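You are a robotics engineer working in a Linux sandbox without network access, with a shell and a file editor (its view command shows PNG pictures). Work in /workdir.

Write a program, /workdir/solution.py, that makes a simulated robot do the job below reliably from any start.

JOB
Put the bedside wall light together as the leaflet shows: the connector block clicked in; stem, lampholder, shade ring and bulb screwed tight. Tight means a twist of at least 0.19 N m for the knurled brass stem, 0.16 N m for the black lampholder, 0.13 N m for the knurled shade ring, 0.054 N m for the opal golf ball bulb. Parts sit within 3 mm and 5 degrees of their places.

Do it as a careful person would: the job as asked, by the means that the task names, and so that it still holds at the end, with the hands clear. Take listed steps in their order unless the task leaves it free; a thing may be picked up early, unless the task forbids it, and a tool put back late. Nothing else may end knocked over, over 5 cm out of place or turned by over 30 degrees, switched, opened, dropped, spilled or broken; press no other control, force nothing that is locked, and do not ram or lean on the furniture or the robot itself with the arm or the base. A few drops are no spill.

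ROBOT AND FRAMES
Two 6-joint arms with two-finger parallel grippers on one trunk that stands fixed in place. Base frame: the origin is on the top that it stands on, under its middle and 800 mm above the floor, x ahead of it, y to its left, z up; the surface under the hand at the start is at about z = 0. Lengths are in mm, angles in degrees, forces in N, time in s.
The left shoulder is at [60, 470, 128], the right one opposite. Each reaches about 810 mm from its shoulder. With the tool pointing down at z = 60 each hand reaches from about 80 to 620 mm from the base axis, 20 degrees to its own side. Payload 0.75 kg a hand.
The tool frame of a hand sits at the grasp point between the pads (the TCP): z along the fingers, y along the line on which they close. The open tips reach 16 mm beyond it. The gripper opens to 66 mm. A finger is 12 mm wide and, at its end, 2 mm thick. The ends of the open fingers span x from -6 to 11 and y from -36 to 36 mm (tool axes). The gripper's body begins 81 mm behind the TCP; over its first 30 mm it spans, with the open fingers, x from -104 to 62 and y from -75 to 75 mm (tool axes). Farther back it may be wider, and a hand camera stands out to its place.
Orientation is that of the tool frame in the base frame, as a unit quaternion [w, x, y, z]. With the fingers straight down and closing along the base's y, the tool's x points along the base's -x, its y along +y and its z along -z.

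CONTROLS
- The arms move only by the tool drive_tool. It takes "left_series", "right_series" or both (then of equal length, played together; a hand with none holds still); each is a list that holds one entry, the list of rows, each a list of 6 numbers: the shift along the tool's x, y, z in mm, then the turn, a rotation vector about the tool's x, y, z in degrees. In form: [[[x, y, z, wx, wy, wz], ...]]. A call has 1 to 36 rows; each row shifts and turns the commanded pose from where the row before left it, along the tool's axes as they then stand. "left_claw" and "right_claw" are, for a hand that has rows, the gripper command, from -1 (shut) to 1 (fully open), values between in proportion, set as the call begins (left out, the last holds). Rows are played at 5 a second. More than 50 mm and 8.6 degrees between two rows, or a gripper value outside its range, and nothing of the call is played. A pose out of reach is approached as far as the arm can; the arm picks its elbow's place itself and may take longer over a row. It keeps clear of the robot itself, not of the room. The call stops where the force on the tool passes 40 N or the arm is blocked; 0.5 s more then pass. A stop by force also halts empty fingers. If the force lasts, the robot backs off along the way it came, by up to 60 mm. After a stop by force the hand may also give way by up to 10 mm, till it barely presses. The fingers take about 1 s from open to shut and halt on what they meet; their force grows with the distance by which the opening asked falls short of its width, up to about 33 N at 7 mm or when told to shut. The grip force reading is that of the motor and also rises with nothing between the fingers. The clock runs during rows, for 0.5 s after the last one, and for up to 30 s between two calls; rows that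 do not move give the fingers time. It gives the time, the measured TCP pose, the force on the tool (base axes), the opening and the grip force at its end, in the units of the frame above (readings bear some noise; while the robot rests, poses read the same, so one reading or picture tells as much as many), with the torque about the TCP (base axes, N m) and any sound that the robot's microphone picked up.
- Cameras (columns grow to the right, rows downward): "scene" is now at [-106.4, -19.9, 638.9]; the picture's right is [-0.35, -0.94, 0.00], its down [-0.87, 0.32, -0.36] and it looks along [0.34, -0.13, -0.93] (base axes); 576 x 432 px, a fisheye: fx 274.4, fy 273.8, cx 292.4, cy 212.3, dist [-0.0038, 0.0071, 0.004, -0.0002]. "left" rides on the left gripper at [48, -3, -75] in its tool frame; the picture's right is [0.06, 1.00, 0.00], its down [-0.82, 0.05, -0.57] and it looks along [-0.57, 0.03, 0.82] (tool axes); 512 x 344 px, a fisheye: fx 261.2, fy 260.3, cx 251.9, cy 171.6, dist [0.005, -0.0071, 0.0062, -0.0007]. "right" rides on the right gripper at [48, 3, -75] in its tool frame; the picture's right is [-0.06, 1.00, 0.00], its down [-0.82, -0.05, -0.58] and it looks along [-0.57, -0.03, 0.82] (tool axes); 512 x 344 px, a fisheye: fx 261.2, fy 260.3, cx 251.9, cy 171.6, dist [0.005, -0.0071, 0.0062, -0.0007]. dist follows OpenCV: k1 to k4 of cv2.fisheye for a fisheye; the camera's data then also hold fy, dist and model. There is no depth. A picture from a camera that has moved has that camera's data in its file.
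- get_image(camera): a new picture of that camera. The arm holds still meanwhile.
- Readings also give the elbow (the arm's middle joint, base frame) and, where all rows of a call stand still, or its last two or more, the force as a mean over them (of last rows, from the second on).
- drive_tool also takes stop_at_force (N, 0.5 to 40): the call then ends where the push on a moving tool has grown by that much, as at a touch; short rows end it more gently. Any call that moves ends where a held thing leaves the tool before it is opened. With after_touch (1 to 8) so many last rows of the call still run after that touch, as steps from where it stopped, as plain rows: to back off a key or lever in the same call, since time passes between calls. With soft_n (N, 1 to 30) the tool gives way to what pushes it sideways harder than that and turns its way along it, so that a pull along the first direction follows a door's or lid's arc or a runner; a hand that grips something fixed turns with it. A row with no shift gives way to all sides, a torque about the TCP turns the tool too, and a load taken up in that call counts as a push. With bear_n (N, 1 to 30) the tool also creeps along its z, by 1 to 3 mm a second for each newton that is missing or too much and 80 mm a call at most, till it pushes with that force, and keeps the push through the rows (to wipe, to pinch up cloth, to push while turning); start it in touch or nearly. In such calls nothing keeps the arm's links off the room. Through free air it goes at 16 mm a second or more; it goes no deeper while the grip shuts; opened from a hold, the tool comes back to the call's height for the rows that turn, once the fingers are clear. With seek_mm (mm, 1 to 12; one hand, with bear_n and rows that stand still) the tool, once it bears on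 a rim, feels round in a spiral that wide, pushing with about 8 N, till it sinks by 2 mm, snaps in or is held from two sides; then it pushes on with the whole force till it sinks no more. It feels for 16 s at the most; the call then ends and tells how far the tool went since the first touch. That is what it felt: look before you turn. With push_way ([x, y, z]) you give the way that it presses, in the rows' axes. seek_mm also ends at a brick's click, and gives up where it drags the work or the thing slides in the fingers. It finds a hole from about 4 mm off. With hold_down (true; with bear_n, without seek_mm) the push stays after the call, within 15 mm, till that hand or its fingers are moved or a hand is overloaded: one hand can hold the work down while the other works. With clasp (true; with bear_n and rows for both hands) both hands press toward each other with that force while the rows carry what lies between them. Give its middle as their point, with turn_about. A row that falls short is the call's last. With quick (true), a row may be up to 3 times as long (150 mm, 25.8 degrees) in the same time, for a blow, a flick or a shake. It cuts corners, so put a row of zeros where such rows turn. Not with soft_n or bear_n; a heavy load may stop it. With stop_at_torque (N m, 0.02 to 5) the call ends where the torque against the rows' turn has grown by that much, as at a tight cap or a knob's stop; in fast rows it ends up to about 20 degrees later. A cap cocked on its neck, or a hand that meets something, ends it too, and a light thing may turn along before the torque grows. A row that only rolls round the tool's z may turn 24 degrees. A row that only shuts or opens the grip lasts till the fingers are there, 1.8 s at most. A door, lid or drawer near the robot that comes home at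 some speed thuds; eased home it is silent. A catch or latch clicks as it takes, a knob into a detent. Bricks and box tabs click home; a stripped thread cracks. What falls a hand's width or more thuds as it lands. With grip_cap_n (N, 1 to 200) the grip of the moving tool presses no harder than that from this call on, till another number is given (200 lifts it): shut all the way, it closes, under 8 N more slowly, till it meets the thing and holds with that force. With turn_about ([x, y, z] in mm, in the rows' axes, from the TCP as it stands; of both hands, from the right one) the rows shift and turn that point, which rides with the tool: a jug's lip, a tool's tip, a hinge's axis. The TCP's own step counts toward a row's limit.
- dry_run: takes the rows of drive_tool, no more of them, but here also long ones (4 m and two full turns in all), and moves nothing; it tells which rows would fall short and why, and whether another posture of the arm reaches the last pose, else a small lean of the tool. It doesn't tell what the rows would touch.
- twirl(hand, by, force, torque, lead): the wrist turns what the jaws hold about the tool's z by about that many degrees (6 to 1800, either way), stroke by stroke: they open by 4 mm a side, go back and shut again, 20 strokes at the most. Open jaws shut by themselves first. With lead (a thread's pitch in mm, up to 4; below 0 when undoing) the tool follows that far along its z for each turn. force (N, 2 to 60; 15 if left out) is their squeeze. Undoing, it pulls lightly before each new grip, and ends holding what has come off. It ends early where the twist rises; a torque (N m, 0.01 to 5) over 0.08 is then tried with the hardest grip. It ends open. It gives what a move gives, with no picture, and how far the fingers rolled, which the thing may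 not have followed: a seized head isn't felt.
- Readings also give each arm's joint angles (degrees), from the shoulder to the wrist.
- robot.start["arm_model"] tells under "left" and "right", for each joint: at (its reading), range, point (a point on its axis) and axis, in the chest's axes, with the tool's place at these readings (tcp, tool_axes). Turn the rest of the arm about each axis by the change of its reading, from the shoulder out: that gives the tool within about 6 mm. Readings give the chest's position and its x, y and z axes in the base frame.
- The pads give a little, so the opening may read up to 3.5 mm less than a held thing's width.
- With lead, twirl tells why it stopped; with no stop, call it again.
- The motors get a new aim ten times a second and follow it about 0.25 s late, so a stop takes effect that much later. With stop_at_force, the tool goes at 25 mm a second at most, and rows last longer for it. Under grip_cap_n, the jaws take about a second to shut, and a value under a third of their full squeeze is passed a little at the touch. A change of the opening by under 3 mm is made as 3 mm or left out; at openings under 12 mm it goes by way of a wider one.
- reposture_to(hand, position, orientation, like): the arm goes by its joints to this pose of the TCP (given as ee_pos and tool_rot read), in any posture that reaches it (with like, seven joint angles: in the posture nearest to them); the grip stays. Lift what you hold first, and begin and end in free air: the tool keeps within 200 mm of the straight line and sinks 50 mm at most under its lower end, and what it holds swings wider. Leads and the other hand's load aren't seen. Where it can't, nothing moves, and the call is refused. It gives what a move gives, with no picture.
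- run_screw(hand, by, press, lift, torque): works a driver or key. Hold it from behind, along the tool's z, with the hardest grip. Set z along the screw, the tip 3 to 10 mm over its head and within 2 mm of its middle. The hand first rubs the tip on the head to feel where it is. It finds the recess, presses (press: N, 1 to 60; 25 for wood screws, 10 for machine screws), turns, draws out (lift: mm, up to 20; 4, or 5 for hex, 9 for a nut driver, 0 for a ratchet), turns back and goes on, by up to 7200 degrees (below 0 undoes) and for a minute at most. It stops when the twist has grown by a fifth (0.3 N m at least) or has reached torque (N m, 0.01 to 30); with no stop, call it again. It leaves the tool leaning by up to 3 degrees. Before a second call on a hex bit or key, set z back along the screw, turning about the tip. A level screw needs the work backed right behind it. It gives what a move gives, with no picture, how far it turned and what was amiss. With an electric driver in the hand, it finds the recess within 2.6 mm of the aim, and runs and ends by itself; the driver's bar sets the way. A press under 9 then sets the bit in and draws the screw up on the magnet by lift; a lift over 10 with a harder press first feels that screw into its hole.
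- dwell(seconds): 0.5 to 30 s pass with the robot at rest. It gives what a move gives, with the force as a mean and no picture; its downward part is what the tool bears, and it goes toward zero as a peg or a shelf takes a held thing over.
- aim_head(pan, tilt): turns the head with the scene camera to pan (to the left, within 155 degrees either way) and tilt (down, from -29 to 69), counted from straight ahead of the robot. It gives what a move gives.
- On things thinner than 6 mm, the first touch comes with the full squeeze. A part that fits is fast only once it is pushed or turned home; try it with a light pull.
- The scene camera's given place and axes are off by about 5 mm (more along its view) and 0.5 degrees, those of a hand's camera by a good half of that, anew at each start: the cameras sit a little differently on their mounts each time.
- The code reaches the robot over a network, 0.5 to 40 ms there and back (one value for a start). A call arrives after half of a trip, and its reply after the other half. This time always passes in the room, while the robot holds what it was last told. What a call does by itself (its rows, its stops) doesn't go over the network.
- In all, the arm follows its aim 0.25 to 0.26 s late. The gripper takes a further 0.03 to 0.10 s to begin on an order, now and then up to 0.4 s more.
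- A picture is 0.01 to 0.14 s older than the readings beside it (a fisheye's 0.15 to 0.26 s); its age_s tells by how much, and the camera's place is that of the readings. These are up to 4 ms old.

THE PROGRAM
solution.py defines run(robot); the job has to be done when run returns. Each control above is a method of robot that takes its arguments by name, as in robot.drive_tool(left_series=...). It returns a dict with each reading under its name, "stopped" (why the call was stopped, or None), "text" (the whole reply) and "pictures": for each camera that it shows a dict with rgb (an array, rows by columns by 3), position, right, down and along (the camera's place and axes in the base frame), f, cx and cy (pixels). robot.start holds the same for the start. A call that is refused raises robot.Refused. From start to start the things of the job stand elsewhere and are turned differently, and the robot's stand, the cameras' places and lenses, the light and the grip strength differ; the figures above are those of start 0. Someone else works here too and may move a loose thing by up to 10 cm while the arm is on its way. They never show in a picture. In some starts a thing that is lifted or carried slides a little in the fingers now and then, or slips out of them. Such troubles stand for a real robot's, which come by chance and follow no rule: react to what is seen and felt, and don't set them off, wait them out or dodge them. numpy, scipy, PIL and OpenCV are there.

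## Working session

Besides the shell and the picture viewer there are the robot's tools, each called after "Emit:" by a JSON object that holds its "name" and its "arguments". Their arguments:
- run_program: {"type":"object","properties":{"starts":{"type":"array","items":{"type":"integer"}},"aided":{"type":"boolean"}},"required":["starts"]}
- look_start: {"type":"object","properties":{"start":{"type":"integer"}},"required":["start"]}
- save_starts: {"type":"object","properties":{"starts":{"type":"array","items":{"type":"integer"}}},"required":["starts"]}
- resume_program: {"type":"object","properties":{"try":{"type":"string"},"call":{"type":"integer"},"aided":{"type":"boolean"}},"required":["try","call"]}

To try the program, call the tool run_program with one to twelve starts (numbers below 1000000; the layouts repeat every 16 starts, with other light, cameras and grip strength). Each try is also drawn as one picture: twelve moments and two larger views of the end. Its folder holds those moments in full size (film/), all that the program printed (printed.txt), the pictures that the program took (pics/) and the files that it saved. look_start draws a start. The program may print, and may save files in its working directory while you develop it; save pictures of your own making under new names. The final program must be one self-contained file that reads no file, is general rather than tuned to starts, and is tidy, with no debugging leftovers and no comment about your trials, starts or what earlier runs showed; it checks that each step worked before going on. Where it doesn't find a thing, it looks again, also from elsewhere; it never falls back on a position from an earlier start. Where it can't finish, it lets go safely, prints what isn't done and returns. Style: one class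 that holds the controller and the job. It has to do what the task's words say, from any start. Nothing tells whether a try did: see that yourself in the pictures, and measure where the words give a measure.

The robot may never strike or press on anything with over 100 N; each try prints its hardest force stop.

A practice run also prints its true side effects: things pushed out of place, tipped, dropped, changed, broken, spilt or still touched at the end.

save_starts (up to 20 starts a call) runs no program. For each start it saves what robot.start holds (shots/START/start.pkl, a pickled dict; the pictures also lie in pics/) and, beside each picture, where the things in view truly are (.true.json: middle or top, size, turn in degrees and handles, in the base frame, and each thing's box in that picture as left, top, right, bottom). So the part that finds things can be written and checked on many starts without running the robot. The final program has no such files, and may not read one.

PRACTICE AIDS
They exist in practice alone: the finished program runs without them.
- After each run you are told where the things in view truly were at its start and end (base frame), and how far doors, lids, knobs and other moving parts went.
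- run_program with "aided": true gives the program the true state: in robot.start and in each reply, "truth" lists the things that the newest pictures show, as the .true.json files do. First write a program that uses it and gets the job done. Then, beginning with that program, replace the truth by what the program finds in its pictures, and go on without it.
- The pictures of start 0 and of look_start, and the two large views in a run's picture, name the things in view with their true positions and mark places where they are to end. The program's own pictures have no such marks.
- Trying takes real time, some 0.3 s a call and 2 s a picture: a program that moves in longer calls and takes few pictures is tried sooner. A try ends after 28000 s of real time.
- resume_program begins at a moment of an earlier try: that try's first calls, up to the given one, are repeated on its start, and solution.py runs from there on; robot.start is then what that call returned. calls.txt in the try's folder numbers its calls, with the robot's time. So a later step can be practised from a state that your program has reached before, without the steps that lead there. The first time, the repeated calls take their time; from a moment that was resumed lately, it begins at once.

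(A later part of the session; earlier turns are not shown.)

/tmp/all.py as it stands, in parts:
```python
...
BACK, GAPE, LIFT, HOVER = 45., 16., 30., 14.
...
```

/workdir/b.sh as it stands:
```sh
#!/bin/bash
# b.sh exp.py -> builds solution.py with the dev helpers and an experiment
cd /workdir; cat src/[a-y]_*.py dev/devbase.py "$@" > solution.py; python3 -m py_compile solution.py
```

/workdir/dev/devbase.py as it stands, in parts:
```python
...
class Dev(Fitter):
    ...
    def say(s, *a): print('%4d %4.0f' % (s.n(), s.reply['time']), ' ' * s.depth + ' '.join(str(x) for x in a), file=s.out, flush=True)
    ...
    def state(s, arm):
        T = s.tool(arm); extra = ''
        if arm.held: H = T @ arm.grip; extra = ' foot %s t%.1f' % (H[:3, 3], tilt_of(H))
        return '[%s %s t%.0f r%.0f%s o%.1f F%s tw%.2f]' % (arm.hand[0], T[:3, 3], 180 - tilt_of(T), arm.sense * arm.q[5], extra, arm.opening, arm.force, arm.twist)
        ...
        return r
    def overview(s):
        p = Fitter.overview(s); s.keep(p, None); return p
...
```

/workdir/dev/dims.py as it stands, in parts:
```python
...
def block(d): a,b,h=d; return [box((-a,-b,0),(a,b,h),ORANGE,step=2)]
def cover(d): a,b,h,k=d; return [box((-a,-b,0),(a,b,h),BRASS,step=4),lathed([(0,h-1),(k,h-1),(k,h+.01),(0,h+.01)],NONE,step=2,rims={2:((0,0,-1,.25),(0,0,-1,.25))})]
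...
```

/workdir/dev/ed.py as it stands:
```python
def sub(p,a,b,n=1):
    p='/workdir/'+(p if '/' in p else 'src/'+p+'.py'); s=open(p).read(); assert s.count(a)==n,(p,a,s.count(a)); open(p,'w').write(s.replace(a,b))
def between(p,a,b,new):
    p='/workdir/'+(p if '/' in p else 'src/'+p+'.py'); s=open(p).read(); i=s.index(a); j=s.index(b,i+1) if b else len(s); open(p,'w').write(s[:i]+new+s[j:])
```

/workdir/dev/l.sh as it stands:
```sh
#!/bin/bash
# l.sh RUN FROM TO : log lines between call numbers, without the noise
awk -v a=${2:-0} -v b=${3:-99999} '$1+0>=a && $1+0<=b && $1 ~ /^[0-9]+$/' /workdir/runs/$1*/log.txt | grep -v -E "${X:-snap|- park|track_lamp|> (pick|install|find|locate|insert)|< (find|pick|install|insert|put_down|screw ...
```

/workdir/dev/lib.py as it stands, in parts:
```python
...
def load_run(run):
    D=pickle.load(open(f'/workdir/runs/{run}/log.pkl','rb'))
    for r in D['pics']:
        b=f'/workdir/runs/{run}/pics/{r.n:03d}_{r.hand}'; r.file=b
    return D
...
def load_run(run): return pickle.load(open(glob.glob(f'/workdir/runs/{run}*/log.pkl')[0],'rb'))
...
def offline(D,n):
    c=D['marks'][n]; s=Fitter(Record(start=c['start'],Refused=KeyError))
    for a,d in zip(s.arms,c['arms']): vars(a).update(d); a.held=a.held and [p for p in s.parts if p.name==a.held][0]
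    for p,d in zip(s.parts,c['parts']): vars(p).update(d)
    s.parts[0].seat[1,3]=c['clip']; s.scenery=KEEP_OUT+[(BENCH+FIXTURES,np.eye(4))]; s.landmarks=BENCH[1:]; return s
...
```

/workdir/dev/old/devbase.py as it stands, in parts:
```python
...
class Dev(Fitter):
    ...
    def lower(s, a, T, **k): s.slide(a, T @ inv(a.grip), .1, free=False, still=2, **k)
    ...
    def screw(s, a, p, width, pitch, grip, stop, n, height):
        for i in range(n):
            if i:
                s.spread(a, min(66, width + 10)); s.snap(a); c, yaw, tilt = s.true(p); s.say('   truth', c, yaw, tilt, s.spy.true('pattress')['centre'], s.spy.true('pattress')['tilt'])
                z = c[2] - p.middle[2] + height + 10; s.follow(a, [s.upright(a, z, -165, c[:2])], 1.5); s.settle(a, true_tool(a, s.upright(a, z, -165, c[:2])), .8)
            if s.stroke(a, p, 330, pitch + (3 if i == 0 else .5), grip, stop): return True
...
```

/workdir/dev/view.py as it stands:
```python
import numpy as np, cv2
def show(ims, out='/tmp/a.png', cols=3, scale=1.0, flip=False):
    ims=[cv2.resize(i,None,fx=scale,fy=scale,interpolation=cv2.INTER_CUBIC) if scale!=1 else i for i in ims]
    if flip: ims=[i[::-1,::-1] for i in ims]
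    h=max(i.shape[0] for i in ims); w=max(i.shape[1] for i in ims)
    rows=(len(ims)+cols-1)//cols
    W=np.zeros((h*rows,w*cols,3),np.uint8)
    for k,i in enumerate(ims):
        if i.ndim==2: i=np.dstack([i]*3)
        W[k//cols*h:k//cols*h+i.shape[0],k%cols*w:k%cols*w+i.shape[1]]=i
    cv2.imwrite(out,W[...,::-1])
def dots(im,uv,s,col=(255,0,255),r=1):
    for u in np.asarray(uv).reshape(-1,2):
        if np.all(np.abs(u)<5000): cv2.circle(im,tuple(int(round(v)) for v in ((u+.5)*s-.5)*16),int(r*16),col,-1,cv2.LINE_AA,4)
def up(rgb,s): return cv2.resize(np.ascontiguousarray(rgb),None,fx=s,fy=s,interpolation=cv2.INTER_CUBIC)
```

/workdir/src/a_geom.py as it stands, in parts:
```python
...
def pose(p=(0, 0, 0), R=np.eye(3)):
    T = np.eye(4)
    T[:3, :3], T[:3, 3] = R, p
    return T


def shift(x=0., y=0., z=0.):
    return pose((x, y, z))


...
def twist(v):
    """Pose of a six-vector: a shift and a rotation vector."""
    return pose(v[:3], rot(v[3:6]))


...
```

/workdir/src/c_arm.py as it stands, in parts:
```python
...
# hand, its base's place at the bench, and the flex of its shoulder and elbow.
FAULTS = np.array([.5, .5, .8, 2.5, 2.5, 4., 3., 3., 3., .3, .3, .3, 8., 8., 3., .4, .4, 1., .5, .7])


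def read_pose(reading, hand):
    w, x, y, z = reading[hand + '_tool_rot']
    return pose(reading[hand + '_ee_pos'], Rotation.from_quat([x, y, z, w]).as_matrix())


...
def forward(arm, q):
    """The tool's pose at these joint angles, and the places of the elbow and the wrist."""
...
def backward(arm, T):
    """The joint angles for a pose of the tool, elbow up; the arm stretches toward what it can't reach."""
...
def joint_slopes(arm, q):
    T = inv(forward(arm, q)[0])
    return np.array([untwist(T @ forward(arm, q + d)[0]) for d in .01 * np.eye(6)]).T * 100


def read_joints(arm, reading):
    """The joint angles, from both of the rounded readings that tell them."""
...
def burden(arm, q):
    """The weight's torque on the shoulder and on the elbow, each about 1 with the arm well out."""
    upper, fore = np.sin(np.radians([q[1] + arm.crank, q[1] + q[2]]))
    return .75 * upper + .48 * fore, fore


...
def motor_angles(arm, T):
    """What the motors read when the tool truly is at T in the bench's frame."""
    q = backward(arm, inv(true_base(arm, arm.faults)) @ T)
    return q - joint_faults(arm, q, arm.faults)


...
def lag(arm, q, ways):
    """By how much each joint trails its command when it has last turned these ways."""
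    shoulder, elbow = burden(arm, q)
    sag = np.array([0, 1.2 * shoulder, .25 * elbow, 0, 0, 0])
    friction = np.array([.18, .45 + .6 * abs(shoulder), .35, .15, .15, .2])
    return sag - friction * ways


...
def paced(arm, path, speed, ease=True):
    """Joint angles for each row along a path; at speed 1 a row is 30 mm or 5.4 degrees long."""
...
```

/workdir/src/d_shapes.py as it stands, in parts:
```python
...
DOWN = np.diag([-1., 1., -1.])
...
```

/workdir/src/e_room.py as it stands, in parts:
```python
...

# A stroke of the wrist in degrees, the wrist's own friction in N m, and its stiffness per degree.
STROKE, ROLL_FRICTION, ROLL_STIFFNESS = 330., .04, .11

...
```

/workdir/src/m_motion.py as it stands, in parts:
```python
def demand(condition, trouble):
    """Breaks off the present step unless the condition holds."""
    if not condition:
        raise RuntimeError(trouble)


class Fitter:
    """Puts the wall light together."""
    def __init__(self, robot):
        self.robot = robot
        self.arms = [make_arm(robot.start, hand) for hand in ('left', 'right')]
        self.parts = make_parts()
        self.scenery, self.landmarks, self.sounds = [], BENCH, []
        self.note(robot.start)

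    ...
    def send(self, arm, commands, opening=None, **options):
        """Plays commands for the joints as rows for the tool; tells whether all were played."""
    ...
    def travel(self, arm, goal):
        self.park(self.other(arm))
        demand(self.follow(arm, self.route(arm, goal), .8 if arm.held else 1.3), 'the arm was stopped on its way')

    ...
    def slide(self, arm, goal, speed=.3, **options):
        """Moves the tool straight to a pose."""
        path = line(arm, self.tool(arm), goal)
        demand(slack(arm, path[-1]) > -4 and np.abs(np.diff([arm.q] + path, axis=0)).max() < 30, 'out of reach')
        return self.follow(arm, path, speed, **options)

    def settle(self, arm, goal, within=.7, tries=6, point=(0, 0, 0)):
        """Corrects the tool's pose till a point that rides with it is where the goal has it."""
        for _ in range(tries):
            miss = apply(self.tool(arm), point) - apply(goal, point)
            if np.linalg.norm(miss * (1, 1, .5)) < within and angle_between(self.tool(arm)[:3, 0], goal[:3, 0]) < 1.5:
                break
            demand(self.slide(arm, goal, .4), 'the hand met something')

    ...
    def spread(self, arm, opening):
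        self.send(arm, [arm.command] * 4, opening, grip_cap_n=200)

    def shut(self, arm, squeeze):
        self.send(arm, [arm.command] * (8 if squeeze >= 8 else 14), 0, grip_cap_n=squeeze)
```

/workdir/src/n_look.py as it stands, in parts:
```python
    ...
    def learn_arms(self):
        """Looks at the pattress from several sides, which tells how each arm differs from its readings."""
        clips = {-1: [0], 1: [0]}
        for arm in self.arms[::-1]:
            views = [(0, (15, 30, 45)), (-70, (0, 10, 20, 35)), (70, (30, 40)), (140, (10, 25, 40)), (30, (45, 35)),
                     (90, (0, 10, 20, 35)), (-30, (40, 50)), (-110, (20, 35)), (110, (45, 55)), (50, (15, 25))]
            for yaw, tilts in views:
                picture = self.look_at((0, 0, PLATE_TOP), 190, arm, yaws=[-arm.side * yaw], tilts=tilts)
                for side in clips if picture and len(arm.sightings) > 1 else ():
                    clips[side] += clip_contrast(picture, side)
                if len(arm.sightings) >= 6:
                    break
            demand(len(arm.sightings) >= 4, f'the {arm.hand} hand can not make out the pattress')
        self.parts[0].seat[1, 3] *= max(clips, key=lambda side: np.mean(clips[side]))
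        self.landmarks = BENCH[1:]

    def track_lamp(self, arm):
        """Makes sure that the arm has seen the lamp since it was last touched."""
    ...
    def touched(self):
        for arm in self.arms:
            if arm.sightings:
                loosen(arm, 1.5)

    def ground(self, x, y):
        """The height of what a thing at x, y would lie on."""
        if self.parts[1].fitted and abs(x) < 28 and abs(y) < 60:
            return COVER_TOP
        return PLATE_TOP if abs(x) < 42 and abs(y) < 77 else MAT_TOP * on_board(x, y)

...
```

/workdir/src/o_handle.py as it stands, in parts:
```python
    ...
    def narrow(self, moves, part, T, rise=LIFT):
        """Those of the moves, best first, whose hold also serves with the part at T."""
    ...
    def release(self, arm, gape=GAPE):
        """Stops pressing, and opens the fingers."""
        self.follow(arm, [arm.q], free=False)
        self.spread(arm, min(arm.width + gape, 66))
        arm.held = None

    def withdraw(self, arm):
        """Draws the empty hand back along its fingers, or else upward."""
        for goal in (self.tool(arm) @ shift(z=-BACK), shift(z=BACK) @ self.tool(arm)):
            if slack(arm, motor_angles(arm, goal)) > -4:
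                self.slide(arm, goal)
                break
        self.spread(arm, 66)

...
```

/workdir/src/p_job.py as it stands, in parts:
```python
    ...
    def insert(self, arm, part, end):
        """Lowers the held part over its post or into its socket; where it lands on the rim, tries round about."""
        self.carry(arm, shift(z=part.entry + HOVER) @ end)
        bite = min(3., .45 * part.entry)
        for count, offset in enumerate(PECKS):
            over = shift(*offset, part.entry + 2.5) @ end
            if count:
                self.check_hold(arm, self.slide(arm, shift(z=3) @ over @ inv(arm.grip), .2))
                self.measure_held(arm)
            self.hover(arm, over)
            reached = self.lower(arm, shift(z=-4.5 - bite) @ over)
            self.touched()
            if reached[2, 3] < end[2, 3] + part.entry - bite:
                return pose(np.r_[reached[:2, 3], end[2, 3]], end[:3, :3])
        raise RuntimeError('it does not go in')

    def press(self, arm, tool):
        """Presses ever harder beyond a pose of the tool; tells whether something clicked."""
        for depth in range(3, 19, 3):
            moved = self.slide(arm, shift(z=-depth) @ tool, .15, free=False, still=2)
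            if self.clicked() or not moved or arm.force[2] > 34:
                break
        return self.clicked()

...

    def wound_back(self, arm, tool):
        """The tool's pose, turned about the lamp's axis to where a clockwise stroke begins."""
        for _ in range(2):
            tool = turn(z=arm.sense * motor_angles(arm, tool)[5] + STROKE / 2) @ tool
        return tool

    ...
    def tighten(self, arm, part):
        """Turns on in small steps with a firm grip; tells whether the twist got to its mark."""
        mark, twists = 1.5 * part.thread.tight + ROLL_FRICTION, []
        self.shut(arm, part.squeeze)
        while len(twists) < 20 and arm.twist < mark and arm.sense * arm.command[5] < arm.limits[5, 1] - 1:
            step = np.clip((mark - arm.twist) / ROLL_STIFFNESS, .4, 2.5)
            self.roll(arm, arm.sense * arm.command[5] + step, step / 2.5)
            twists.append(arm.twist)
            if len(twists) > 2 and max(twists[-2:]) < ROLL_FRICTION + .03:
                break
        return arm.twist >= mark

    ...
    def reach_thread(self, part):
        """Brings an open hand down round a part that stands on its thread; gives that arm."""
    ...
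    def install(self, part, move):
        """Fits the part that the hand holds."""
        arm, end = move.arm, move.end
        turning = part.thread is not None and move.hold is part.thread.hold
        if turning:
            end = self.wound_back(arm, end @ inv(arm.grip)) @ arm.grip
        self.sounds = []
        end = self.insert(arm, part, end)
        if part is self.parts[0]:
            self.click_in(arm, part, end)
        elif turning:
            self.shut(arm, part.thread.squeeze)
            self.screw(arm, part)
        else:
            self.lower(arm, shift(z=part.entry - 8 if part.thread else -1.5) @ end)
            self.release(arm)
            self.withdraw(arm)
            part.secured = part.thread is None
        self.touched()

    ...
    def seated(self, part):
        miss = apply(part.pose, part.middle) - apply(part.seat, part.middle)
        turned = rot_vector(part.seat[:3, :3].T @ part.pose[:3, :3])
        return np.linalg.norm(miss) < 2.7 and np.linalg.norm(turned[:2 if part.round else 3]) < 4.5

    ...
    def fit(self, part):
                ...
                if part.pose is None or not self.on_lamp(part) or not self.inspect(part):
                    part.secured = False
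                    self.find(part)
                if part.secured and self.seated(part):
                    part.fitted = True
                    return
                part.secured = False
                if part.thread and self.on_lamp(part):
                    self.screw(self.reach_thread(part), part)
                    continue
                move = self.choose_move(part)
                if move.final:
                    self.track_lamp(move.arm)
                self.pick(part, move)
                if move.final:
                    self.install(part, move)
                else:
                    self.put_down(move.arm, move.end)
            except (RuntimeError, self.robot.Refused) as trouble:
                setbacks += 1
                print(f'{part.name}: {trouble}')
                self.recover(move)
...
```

```bash
cd /workdir; dev/l.sh 016_start0 45 125 | grep -v hover; echo; dev/l.sh 016_start1 45 105 | grep -v hover
```

```text
 46 111 - shut [l [-110.3 195.5 33.5] t1 r38 o16.7 F[-0.4 0.5 7.5] tw0.02] 
 48 113 - measure_held fit(0.89 of 53 x[0.7 -0.0 -0.0 0.0 -0.0 -0.1]) connector block: mine [-109.9 197.5 47.7] t0.3 ERR [0.1 0.5 0.7] t0 y-117 grip <[2.1 -0.1 21.0] t179.7 h180> 
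 50 116 - measure_held fit(0.87 of 54 x[0.1 0.0 -0.0 0.0 -0.1 -0.1]) connector block: mine [0.8 34.9 58.7] t0.3 ERR [0.8 0.9 -0.3] t0 y-90 grip <[2.2 -0.1 21.0] t179.6 h180> 
 50 116 - carry [l [0.9 32.7 72.7] t0 r18 foot [0.8 34.9 51.7] t0.3 o16.7 F[-3.4 8.2 -0.1] tw-0.01] 
 55 123 - lower <[0.2 34.5 34.2] t0.1 h-90> [l [0.2 32.2 55.1] t0 r18 foot [0.2 34.5 34.2] t0.1 o16.7 F[1.0 -0.8 3.6] tw0.03] 
 55 123 > click_in left connector block <[0.2 34.5 32.1] t0.0 h-90>
 57 126 - press True [l [0.5 32.1 53.2] t0 r18 foot [0.5 34.3 32.2] t0.3 o16.7 F[-0.9 -1.0 14.0] tw0.02] 
 61 132 < click_in [l [-1.2 31.5 98.1] t0 r19 o65.7 F[1.4 -3.3 -2.7] tw-0.02] 
 61 132 == MARK inspect connector block
 61 132 > inspect connector block
 65 139 fit connector block <[0.0 34.2 32.1] t0.0 h90> -> <[0.1 34.0 32.8] t1.0 h90> 0.87 of 180
 65 139 fit connector block <[0.0 34.2 33.4] t0.0 h90> -> <[0.1 34.0 32.8] t1.0 h90> 0.87 of 180
 65 139 fit connector block <[0.0 34.2 34.8] t0.0 h90> -> <[0.1 34.0 32.9] t1.0 h90> 0.87 of 180
 65 139 fit connector block <[0.0 34.2 36.1] t0.0 h90> -> <[0.1 34.0 32.9] t1.0 h90> 0.87 of 180
 65 139 < inspect True connector block: mine [0.2 33.9 39.9] t1.0 ERR [0.2 -0.1 0.9] t0 y-90 
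 65 139 - choose_move move(left tilt 0 w 18 final True <[0.1 34.0 32.9] t1.0 h-90> -> <[0.0 34.2 32.1] t0.0 h-90>) 
 67 144 - confirm (<[-0.2 34.2 32.8] t0.8 h-90>,0.3) [l [2.0 31.3 100.4] t1 r19 o65.7 F[-4.1 6.7 -0.7] tw-0.02] connector block: mine [-0.1 34.1 39.9] t0.8 ERR [-0.1 0.1 0.9] t0 y-90 
 69 146 - confirm (<[-0.2 34.0 32.9] t0.8 h-90>,0.2) [l [0.1 31.7 68.3] t1 r19 o65.7 F[0.9 -1.1 2.5] tw-0.02] connector block: mine [-0.2 33.9 39.9] t0.8 ERR [-0.2 -0.1 0.9] t0 y-90 
 72 152 - shut [l [0.1 32.3 53.9] t1 r19 o16.7 F[-0.3 -1.6 6.7] tw-0.02] 
 74 154 - measure_held fit(0.76 of 53 x[0.7 -0.1 0.0 0.0 -0.6 -0.1]) connector block: mine [-0.8 35.9 60.8] t1.2 ERR [-0.8 1.9 0.8] t1 y-90 grip <[2.1 -0.1 21.1] t179.3 h-180> 
 76 156 - measure_held fit(0.75 of 53 x[0.0 -0.0 0.0 -0.0 -0.1 0.0]) connector block: mine [-0.6 34.3 58.4] t0.2 ERR [-0.6 0.3 0.4] t1 y-90 grip <[2.1 -0.1 21.1] t179.2 h-180> 
 76 156 - carry [l [-0.5 31.9 72.4] t1 r18 foot [-0.6 34.3 51.4] t0.2 o16.7 F[4.6 -9.2 -3.2] tw0.02] 
 79 160 - lower <[0.4 34.5 32.9] t0.2 h-90> [l [0.5 32.2 54.0] t1 r18 foot [0.4 34.5 32.9] t0.2 o16.7 F[2.0 -2.8 4.4] tw-0.02] 
 79 160 > click_in left connector block <[0.4 34.5 32.1] t0.0 h-90>
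 85 172 - press False [l [1.6 32.0 53.7] t1 r18 foot [1.7 33.8 32.6] t1.6 o16.7 F[-1.9 6.5 24.4] tw-0.04] 
 99 195 - press False [l [0.0 31.2 63.2] t3 r18 o0.0 F[-3.5 6.4 29.6] tw0.03] 
 101 199 XX click_in it did not click in [l [-2.5 32.2 106.1] t3 r18 o66.0 F[1.6 -3.1 -1.8] tw0.01]
 101 199 > recover move(left tilt 0 w 18 final True <[0.1 34.0 32.9] t1.0 h-90> -> <[0.0 34.2 32.1] t0.0 h-90>)
 101 199 < recover 
 101 199 == MARK inspect connector block
 101 199 > inspect connector block
 105 206 fit connector block <[0.0 34.2 32.1] t0.0 h90> -> <[0.2 34.1 32.9] t0.8 h90> 0.90 of 180
 105 206 fit connector block <[0.0 34.2 33.4] t0.0 h90> -> <[0.2 34.1 32.9] t0.8 h90> 0.90 of 180
 105 206 fit connector block <[0.0 34.2 34.8] t0.0 h90> -> <[0.2 34.1 33.0] t0.8 h90> 0.90 of 180
 105 206 fit connector block <[0.0 34.2 36.1] t0.0 h90> -> <[0.2 34.2 33.0] t0.8 h90> 0.90 of 180
 105 206 < inspect True connector block: mine [0.2 34.0 40.0] t0.8 ERR [0.2 0.0 1.0] t0 y-90 
 105 206 - choose_move move(left tilt 0 w 18 final True <[0.2 34.1 32.9] t0.8 h-90> -> <[0.0 34.2 32.1] t0.0 h-90>) 
 107 211 - confirm (<[0.0 34.2 32.9] t0.7 h-90>,0.2) [l [0.2 32.1 98.8] t1 r18 o66.0 F[-4.3 9.4 -1.2] tw-0.02] connector block: mine [0.0 34.1 40.0] t0.7 ERR [0.0 0.1 1.0] t0 y-90 
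 109 213 - confirm (<[-0.1 34.2 32.9] t0.8 h-90>,0.1) [l [0.9 32.0 68.4] t1 r18 o66.0 F[0.4 -0.9 2.9] tw0.02] connector block: mine [-0.1 34.1 40.0] t0.8 ERR [-0.1 0.1 1.0] t0 y-90 
 112 219 - shut [l [-0.7 33.0 50.8] t1 r18 o16.7 F[-2.2 7.9 0.8] tw0.05] 
 114 221 - measure_held fit(0.74 of 47 x[0.9 -0.1 0.0 0.0 -0.5 -0.1]) connector block: mine [-1.8 35.9 62.2] t1.5 ERR [-1.8 1.9 1.2] t1 y-90 grip <[1.7 -0.1 17.9] t179.0 h180> 
 116 223 - measure_held fit(0.73 of 47 x[0.0 -0.0 0.0 0.0 -0.2 -0.1]) connector block: mine [-0.3 34.5 55.5] t0.1 ERR [-0.3 0.5 0.5] t0 y-90 grip <[1.7 -0.1 17.9] t178.8 h180> 
 116 223 - carry [l [-0.2 32.4 66.3] t1 r19 foot [-0.3 34.5 48.4] t0.1 o16.7 F[4.3 -11.8 -3.5] tw-0.03] 
 122 230 - lower <[0.6 33.8 40.7] t0.6 h-90> [l [0.7 31.9 58.7] t1 r19 foot [0.6 33.8 40.7] t0.6 o16.7 F[-1.2 4.3 16.2] tw0.03] 
 124 232 - measure_held fit(0.70 of 47 x[-0.1 -0.0 0.0 0.0 -0.3 -0.0]) connector block: mine [0.5 33.6 48.0] t0.7 ERR [0.5 -0.4 1.0] t1 y-90 grip <[1.6 -0.1 17.9] t178.4 h180> 

 48 109 - shut [l [-70.9 270.8 32.4] t0 r-31 o16.7 F[0.6 -1.6 7.6] tw0.02] 
 50 111 - measure_held fit(0.75 of 51 x[0.1 -0.0 -0.0 0.0 0.2 -0.1]) connector block: mine [-73.2 271.9 48.0] t0.4 ERR [-0.2 -0.1 1.0] t0 y156 grip <[2.4 0.0 19.7] t179.8 h-180> 
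 52 116 - measure_held fit(0.84 of 51 x[0.3 -0.0 -0.0 0.0 -0.2 -0.0]) connector block: mine [-0.4 35.4 59.3] t0.3 ERR [0.6 0.4 0.3] t0 y90 grip <[2.6 -0.0 19.7] t179.9 h-180> 
 52 116 - carry [l [-0.3 32.9 72.0] t0 r27 foot [-0.4 35.4 52.3] t0.3 o16.7 F[0.4 -1.1 2.6] tw-0.01] 
 54 119 - lower <[0.1 33.7 33.8] t0.1 h-90> [l [0.2 31.1 53.5] t0 r27 foot [0.1 33.7 33.8] t0.1 o16.7 F[3.2 -9.9 13.1] tw-0.04] 
 54 119 > click_in left connector block <[0.1 33.7 32.1] t0.0 h-90>
 60 131 - press False [l [0.8 30.8 53.4] t1 r27 foot [1.0 33.0 33.7] t1.3 o16.7 F[0.8 1.6 23.9] tw-0.07] 
 74 157 - press False [l [0.4 29.1 64.0] t2 r27 o0.0 F[-0.6 0.1 24.2] tw0.01] 
 76 161 XX click_in it did not click in [l [-0.0 30.3 110.0] t2 r27 o66.0 F[1.9 -4.8 -1.5] tw-0.01]
 76 161 > recover move(left tilt 0 w 18 final True <[-73.7 271.2 12.4] t0.0 h-25> -> <[0.0 34.2 32.1] t0.0 h-90>)
 76 161 < recover 
 76 161 == MARK inspect connector block
 76 161 > inspect connector block
 80 168 fit connector block <[0.0 34.2 32.1] t0.0 h90> -> <[0.5 33.9 34.0] t0.8 h90> 0.90 of 180
 80 168 fit connector block <[0.0 34.2 33.4] t0.0 h90> -> <[0.5 33.9 34.1] t0.8 h90> 0.90 of 180
 80 168 fit connector block <[0.0 34.2 34.8] t0.0 h90> -> <[0.4 33.9 34.1] t0.8 h90> 0.90 of 180
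 80 168 fit connector block <[0.0 34.2 36.1] t0.0 h90> -> <[0.4 33.9 34.2] t0.8 h90> 0.90 of 180
 80 168 < inspect True connector block: mine [0.5 33.8 41.1] t0.8 ERR [-0.5 0.8 1.1] t0 y90 
 80 168 - choose_move move(right tilt 0 w 18 final True <[0.5 33.9 34.0] t0.8 h90> -> <[0.0 34.2 32.1] t0.0 h90>) 
 85 179 - confirm (<[0.2 33.9 34.0] t0.4 h90>,0.3) [r [0.4 36.8 99.6] t1 r-32 o66.0 F[-7.0 -12.1 -2.2] tw-0.03] connector block: mine [0.2 33.9 41.1] t0.4 ERR [-0.8 0.9 1.1] t0 y90 
 88 182 - confirm (<[0.2 34.0 34.1] t0.1 h90>,0.1) [r [0.3 35.8 67.1] t0 r-31 o66.0 F[4.8 9.1 0.8] tw-0.01] connector block: mine [0.2 34.0 41.1] t0.1 ERR [-0.8 1.0 1.1] t0 y90 
 95 192 - shut [r [-0.3 35.9 55.7] t0 r-32 o16.7 F[-0.1 -0.3 0.3] tw-0.00] 
 97 194 - measure_held fit(0.79 of 53 x[-0.4 0.3 -0.0 -0.0 0.0 0.2]) connector block: mine [0.7 33.9 69.4] t0.3 ERR [-0.3 -0.1 -0.6] t0 y89 grip <[1.6 0.2 21.6] t179.7 h180> 
 99 195 - measure_held fit(0.80 of 54 x[-0.0 0.1 -0.0 -0.0 0.0 0.1]) connector block: mine [-0.3 34.9 60.4] t0.4 ERR [-0.3 -0.1 -0.6] t1 y90 grip <[1.6 0.3 21.5] t179.7 h-180> 
 99 195 - carry [r [0.0 36.3 74.9] t1 r-32 foot [-0.3 35.0 53.4] t0.4 o16.7 F[1.9 3.2 3.7] tw-0.01] 
 105 202 - lower <[-0.3 34.4 32.6] t0.2 h90> [r [0.0 35.8 54.2] t0 r-32 foot [-0.3 34.4 32.6] t0.2 o16.7 F[1.6 2.7 10.9] tw-0.01] 
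 105 202 > click_in right connector block <[-0.3 34.4 32.1] t0.0 h90>
```

```bash
cd /workdir; cat > /tmp/t.py <<'E'
exec(open('/workdir/dev/lib.py').read())
for run,rng in (('016_start1',range(54,61)),('016_start1',range(67,75)),('016_start3',range(0))):
    D=load_run(run); s=offline(D,min(D['marks'])); start=D['marks'][min(D['marks'])]['start']
    arm=s.arms[0]; C=read_pose(start,'left'); X=[];Y=[]
    for n,(name,k,r) in enumerate(D['calls'],1):
        if 'left_series' in k:
            for row in k['left_series'][0]: C=C@twist(np.array(row))
            if r['stopped']: C=read_pose(r,'left')
            q=read_joints(arm,r); e=q-backward(arm,C); T=forward(arm,q)[0]; J=joint_slopes(arm,q)
            w=np.r_[T[:3,:3].T@r['left_wrist_force']/1000,np.radians(T[:3,:3].T@r['left_moment'])]; tau=np.degrees(J.T@w)
            if n in rng: print(n,'e',e,'tau',tau,'F',r['left_wrist_force'],r['left_moment'],'dz %.1f'%(T[2,3]-C[2,3]))
            X.append(np.r_[e,burden(arm,q)]); Y.append(tau)
    X,Y=np.array(X),np.array(Y); K=[]
    for j in range(6):
        A=np.c_[X[:,j],X[:,6:],np.ones(len(X))]; c=np.linalg.lstsq(A,Y[:,j],rcond=None)[0]; K.append((c[0],np.std(Y[:,j]-A@c)))
    print(run,np.array(K).T)
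E
python3 /tmp/t.py
```

```text
54 e [ 0.21 -0.39 -0.94 -0.4   0.6  -0.45] tau [ 0.93 -7.74 -5.92  0.17 -1.67 -0.04] F [3.2, -9.9, 13.1] [0.34, 0.08, -0.04] dz 8.7
55 e [ 0.04 -0.69 -0.99 -0.1   0.91 -0.44] tau [-0.26 -6.27 -3.36 -0.17  0.16 -0.02] F [0.9, -0.7, 11.7] [0.3, 0.12, -0.01] dz 11.8
56 e [-0.12 -1.17 -0.66 -0.28  0.63 -0.35] tau [ 0.36 -6.31 -2.12  0.09  1.29 -0.  ] F [-3.4, 5.3, 12.2] [0.01, 0.01, 0.0] dz 14.8
57 e [-0.06 -1.31 -0.97 -0.57  1.05 -0.04] tau [-0.06 -8.81 -5.06 -0.04 -0.16  0.06] F [1.3, -2.6, 16.1] [0.34, 0.19, 0.07] dz 17.7
58 e [-0.04 -1.74 -0.74 -0.46  0.97 -0.11] tau [-0.17 -6.45 -0.57 -0.19  2.97 -0.01] F [-6.2, 13.0, 13.7] [0.12, -0.05, -0.01] dz 20.8
59 e [-0.17 -1.97 -0.91 -0.32  1.2  -0.45] tau [-0.8  -7.33  0.   -0.33  3.99 -0.  ] F [-7.7, 18.4, 15.9] [0.02, -0.02, 0.0] dz 23.8
60 e [-0.15 -2.42 -0.61 -0.34  1.05 -0.53] tau [ -0.74 -12.67  -6.29  -0.35   0.77  -0.07] F [0.8, 1.6, 23.9] [0.5, 0.29, -0.06] dz 26.7
016_start1 [[ 0.64  2.45  4.25  0.07 -0.5   0.05]
 [ 0.3   3.28  2.34  0.12  1.54  0.03]]
67 e [-0.14 -0.4  -0.57 -0.26  0.37 -0.27] tau [-0.36 -0.98 -0.47 -0.05  0.13  0.01] F [0.6, 0.2, 2.0] [0.09, 0.14, 0.01] dz 6.8
68 e [ 0.21 -0.23 -0.15 -0.5   0.33 -0.16] tau [-0.34  1.33  2.84 -0.1   2.27  0.03] F [-4.4, 10.0, -1.0] [0.09, 0.02, 0.03] dz 3.0
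69 e [ 0.17 -0.4  -1.37 -0.34  1.15 -0.68] tau [ 0.09 -7.22 -4.55 -0.08 -0.51 -0.02] F [1.9, -4.1, 13.1] [0.38, 0.12, -0.01] dz 11.0
70 e [ 0.02 -0.71 -1.36 -0.14  1.2  -0.26] tau [-0.22 -9.23 -5.96 -0.13 -0.78  0.04] F [3.2, -5.7, 16.7] [0.48, 0.23, 0.05] dz 14.0
71 e [-0.03 -1.26 -0.93 -0.21  0.91 -0.09] tau [-0.13 -6.95 -2.2  -0.07  1.66  0.05] F [-3.2, 6.7, 13.7] [0.19, 0.09, 0.05] dz 17.1
72 e [ 0.03 -1.4  -1.23 -0.21  1.31 -0.14] tau [ 0.12 -9.85 -4.99 -0.03  0.55  0.02] F [-0.4, 0.2, 18.6] [0.47, 0.22, 0.03] dz 20.0
73 e [ 0.07 -1.63 -1.38 -0.24  1.55 -0.14] tau [  0.03 -10.89  -5.3   -0.03   0.83   0.08] F [-0.9, 1.3, 20.7] [0.52, 0.25, 0.09] dz 23.0
74 e [ 0.13 -2.18 -0.93 -0.24  1.24 -0.02] tau [  0.25 -12.86  -6.6   -0.04   0.61   0.01] F [-0.6, 0.1, 24.2] [0.59, 0.25, 0.02] dz 26.1
016_start1 [[ 0.64  2.45  4.25  0.07 -0.5   0.05]
 [ 0.3   3.28  2.34  0.12  1.54  0.03]]
016_start3 [[1.48 1.85 3.91 0.56 0.52 0.07]
 [0.39 2.18 1.54 0.18 1.19 0.04]]
```

```bash
cd /workdir; dev/l.sh 016_start3 45 135 | grep -v -E "hover|fit conn|confirm|carry"; grep -h '!!' runs/016_start*/log.txt | cut -c1-150
```

```text
 46 105 - shut [l [-91.5 277.0 33.1] t0 r87 o16.8 F[0.5 -2.6 10.4] tw-0.03] 
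 48 107 - measure_held fit(0.86 of 54 x[0.7 0.4 -0.0 0.0 0.2 0.1]) connector block: mine [-89.4 278.4 49.0] t0.6 ERR [-0.4 -0.6 1.0] t0 y-147 grip <[3.2 0.5 20.3] t179.4 h-180> 
 50 111 - measure_held fit(0.89 of 54 x[0.2 0.1 -0.0 0.0 -0.1 -0.0]) connector block: mine [-1.9 34.5 58.4] t0.4 ERR [1.1 0.5 0.4] t1 y-90 grip <[3.3 0.5 20.3] t179.6 h-180> 
 54 116 - lower <[0.5 34.3 33.6] t0.1 h-90> [l [-0.1 31.2 53.9] t0 r26 foot [0.5 34.3 33.6] t0.1 o16.8 F[0.5 -1.3 6.1] tw-0.00] 
 54 116 > click_in left connector block <[0.5 34.3 32.1] t0.0 h-90>
 56 119 - press True [l [0.3 30.8 52.9] t1 r26 foot [0.8 33.8 32.5] t0.5 o16.8 F[1.1 -3.4 16.9] tw-0.01] 
 60 126 < click_in [l [1.3 30.2 100.9] t1 r26 o65.8 F[3.3 -6.9 -1.0] tw0.05] 
 60 126 == MARK inspect connector block
 60 126 > inspect connector block
 64 134 < inspect True connector block: mine [-0.0 34.0 40.1] t0.3 ERR [-0.0 0.0 1.1] t0 y-90 
 64 134 - choose_move move(right tilt 0 w 18 final True <[-0.0 34.0 33.0] t0.3 h90> -> <[0.0 34.2 32.1] t0.0 h90>) 
 77 154 - shut [r [-0.9 35.2 52.9] t1 r-23 o16.8 F[4.2 10.7 0.9] tw0.04] 
 79 156 - measure_held fit(0.87 of 49 x[-0.5 0.1 0.0 -0.0 -0.4 0.0]) connector block: mine [-2.6 33.4 60.0] t1.1 ERR [-2.6 -0.6 1.0] t1 y-90 grip <[0.5 0.1 19.9] t179.2 h-180> 
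 81 158 - measure_held fit(0.88 of 50 x[-0.0 0.1 0.0 -0.0 -0.2 0.0]) connector block: mine [0.9 33.9 57.4] t0.2 ERR [1.9 -0.1 0.4] t0 y-90 grip <[0.4 0.2 19.9] t179.1 h-180> 
 84 162 - lower <[0.2 34.4 34.2] t0.1 h90> [r [0.4 35.1 54.1] t1 r-23 foot [0.2 34.4 34.2] t0.1 o16.8 F[0.0 2.1 1.4] tw-0.11] 
 84 162 > click_in right connector block <[0.2 34.4 32.1] t0.0 h90>
 90 174 - press False [r [0.3 35.8 52.2] t0 r-23 foot [0.2 35.4 32.3] t0.9 o16.8 F[-2.9 -6.5 19.5] tw0.00] 
 107 201 - press False [r [0.1 40.1 63.4] t2 r-23 o0.0 F[-6.9 -13.1 15.6] tw-0.08] 
 109 206 XX click_in it did not click in [r [-0.5 41.2 111.4] t3 r-23 o66.1 F[5.1 12.8 1.3] tw0.01]
 109 206 > recover move(right tilt 0 w 18 final True <[-0.0 34.0 33.0] t0.3 h90> -> <[0.0 34.2 32.1] t0.0 h90>)
 109 206 < recover 
 109 206 == MARK inspect connector block
 109 206 > inspect connector block
 113 213 < inspect True connector block: mine [-0.1 34.0 40.4] t0.7 ERR [-0.1 -0.0 1.4] t0 y-90 
 113 213 - choose_move move(left tilt 0 w 18 final True <[-0.2 33.9 33.4] t0.7 h-90> -> <[0.0 34.2 32.1] t0.0 h-90>) 
 124 232 - shut [l [-0.3 32.1 54.0] t1 r26 o16.8 F[-0.6 0.4 7.2] tw-0.02] 
 126 235 - measure_held fit(0.78 of 53 x[0.7 0.3 0.0 -0.0 -0.8 0.1]) connector block: mine [-1.0 35.9 61.8] t0.9 ERR [-1.0 1.9 1.8] t1 y-90 grip <[2.5 0.4 20.7] t179.2 h-179> 
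 128 236 - measure_held fit(0.81 of 53 x[-0.1 0.0 0.0 0.0 -0.5 -0.0]) connector block: mine [0.5 34.2 60.6] t0.8 ERR [0.5 0.2 1.6] t1 y-90 grip <[2.4 0.4 20.7] t178.7 h-179> 
 131 240 - lower <[0.9 33.1 34.9] t0.4 h-90> [l [0.6 30.3 55.5] t1 r25 foot [0.9 33.1 34.9] t0.4 o16.8 F[-0.8 -0.1 4.5] tw-0.05] 
 133 242 - measure_held fit(0.76 of 53 x[0.1 0.1 0.0 0.0 0.1 -0.1]) connector block: mine [0.1 34.1 44.0] t0.4 ERR [1.1 0.1 1.0] t1 y-90 grip <[2.5 0.5 20.7] t178.8 h-179> 
 135 244 - lower <[0.8 33.9 33.5] t0.4 h-90> [l [0.2 31.0 54.2] t1 r25 foot [0.8 33.9 33.5] t0.4 o16.8 F[4.8 -8.4 2.1] tw0.02] 
 135 244 > click_in left connector block <[0.8 33.9 32.1] t0.0 h-90>
  57  124     !! None | snap
 184  317   !! None | pop
 194  330     !! None | snap
  56  118     !! None | snap
```

```bash
cd /workdir; python3 - <<'E'
exec(open('/workdir/dev/ed.py').read())
sub('c_arm','''def read_pose(''','''# The joints' stiffness in N m per degree.
STIFFNESS = np.array([.7, 3.6, 3.6, .18, .55, .11])


def read_pose(''')
sub('c_arm','''.5, .7])


# The joints''','''.5, .7])

# The joints''')
sub('e_room',"""# A stroke of the wrist in degrees, the wrist's own friction in N m, and its stiffness per degree.
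STROKE, ROLL_FRICTION, ROLL_STIFFNESS = 330., .04, .11""","""# A stroke of the wrist in degrees, and the wrist's own friction in N m.
STROKE, ROLL_FRICTION = 330., .04""")
sub('p_job',"ROLL_STIFFNESS","STIFFNESS[5]")
between('p_job',"    def press(","    def wound_back(",'''    def press(self, arm):
        """Presses straight down from where the hand is, ever harder; tells whether something clicked."""
        for force in range(10, 45, 4):
            torques = force / 1000 * np.degrees(-self.tool(arm)[2, :3] @ joint_slopes(arm, arm.q)[:3])
            goal = arm.q + torques / STIFFNESS - lag(arm, arm.q, np.clip(torques, -1, 1))
            if not self.send(arm, paced(arm, [arm.command, goal], .2) + [goal]) or self.clicked():
                break
        return self.clicked()

    def clicked(self):
        return any('snap' in sound or 'click' in sound for sound in self.sounds)

    def click_in(self, part):
        """Presses the block, which lies between its clips, home with the shut fingertips."""
        moves = self.narrow(self.moves(part.holds[:1]), part, part.pose, 0)
        demand(moves, 'no hand can press it')
        arm, tool = moves[0].arm, moves[0].poses[0] @ shift(z=2 * part.middle[2]) @ pose(R=DOWN) @ shift(-4, 0, -16.5)
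        self.track_lamp(arm)
        self.travel(arm, motor_angles(arm, shift(z=BACK) @ tool))
        self.spread(arm, 0)
        self.settle(arm, shift(z=5) @ tool)
        self.slide(arm, shift(z=-1) @ tool, .1, free=False)
        part.secured = self.press(arm)
        self.withdraw(arm)
        self.touched()
        demand(part.secured, 'it does not click in')

''')
between('p_job',"        if part is self.parts[0]:\n            self.click_in","        self.touched()\n\n    def inspect",'''        if turning:
            self.shut(arm, part.thread.squeeze)
            self.screw(arm, part)
        else:
            self.lower(arm, shift(z=part.entry - 8 if part.thread else -1.5) @ end)
            part.secured = self.press(arm) if part is self.block else part.thread is None
            self.release(arm)
            self.withdraw(arm)
''')
sub('p_job','''                    self.screw(self.reach_thread(part), part)
                    continue
''','''                    self.screw(self.reach_thread(part), part)
                    continue
                if part is self.block and self.seated(part):
                    self.click_in(part)
                    continue
''')
sub('m_motion',"        self.scenery, self.landmarks","        self.block, self.cover = self.parts[:2]\n        self.scenery, self.landmarks")
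sub('n_look',"self.parts[0].seat","self.block.seat")
sub('n_look',"self.parts[1].fitted","self.cover.fitted")
sub('dev/devbase.py',"    def overview(s):","""    def send(s, arm, *a, **k):
        r = Fitter.send(s, arm, *a, **k)
        if sys._getframe(1).f_code.co_name == 'press': s.say('  push', s.state(arm))
        return r
    def overview(s):""")
E
./b.sh
```

```text
(no output)
```

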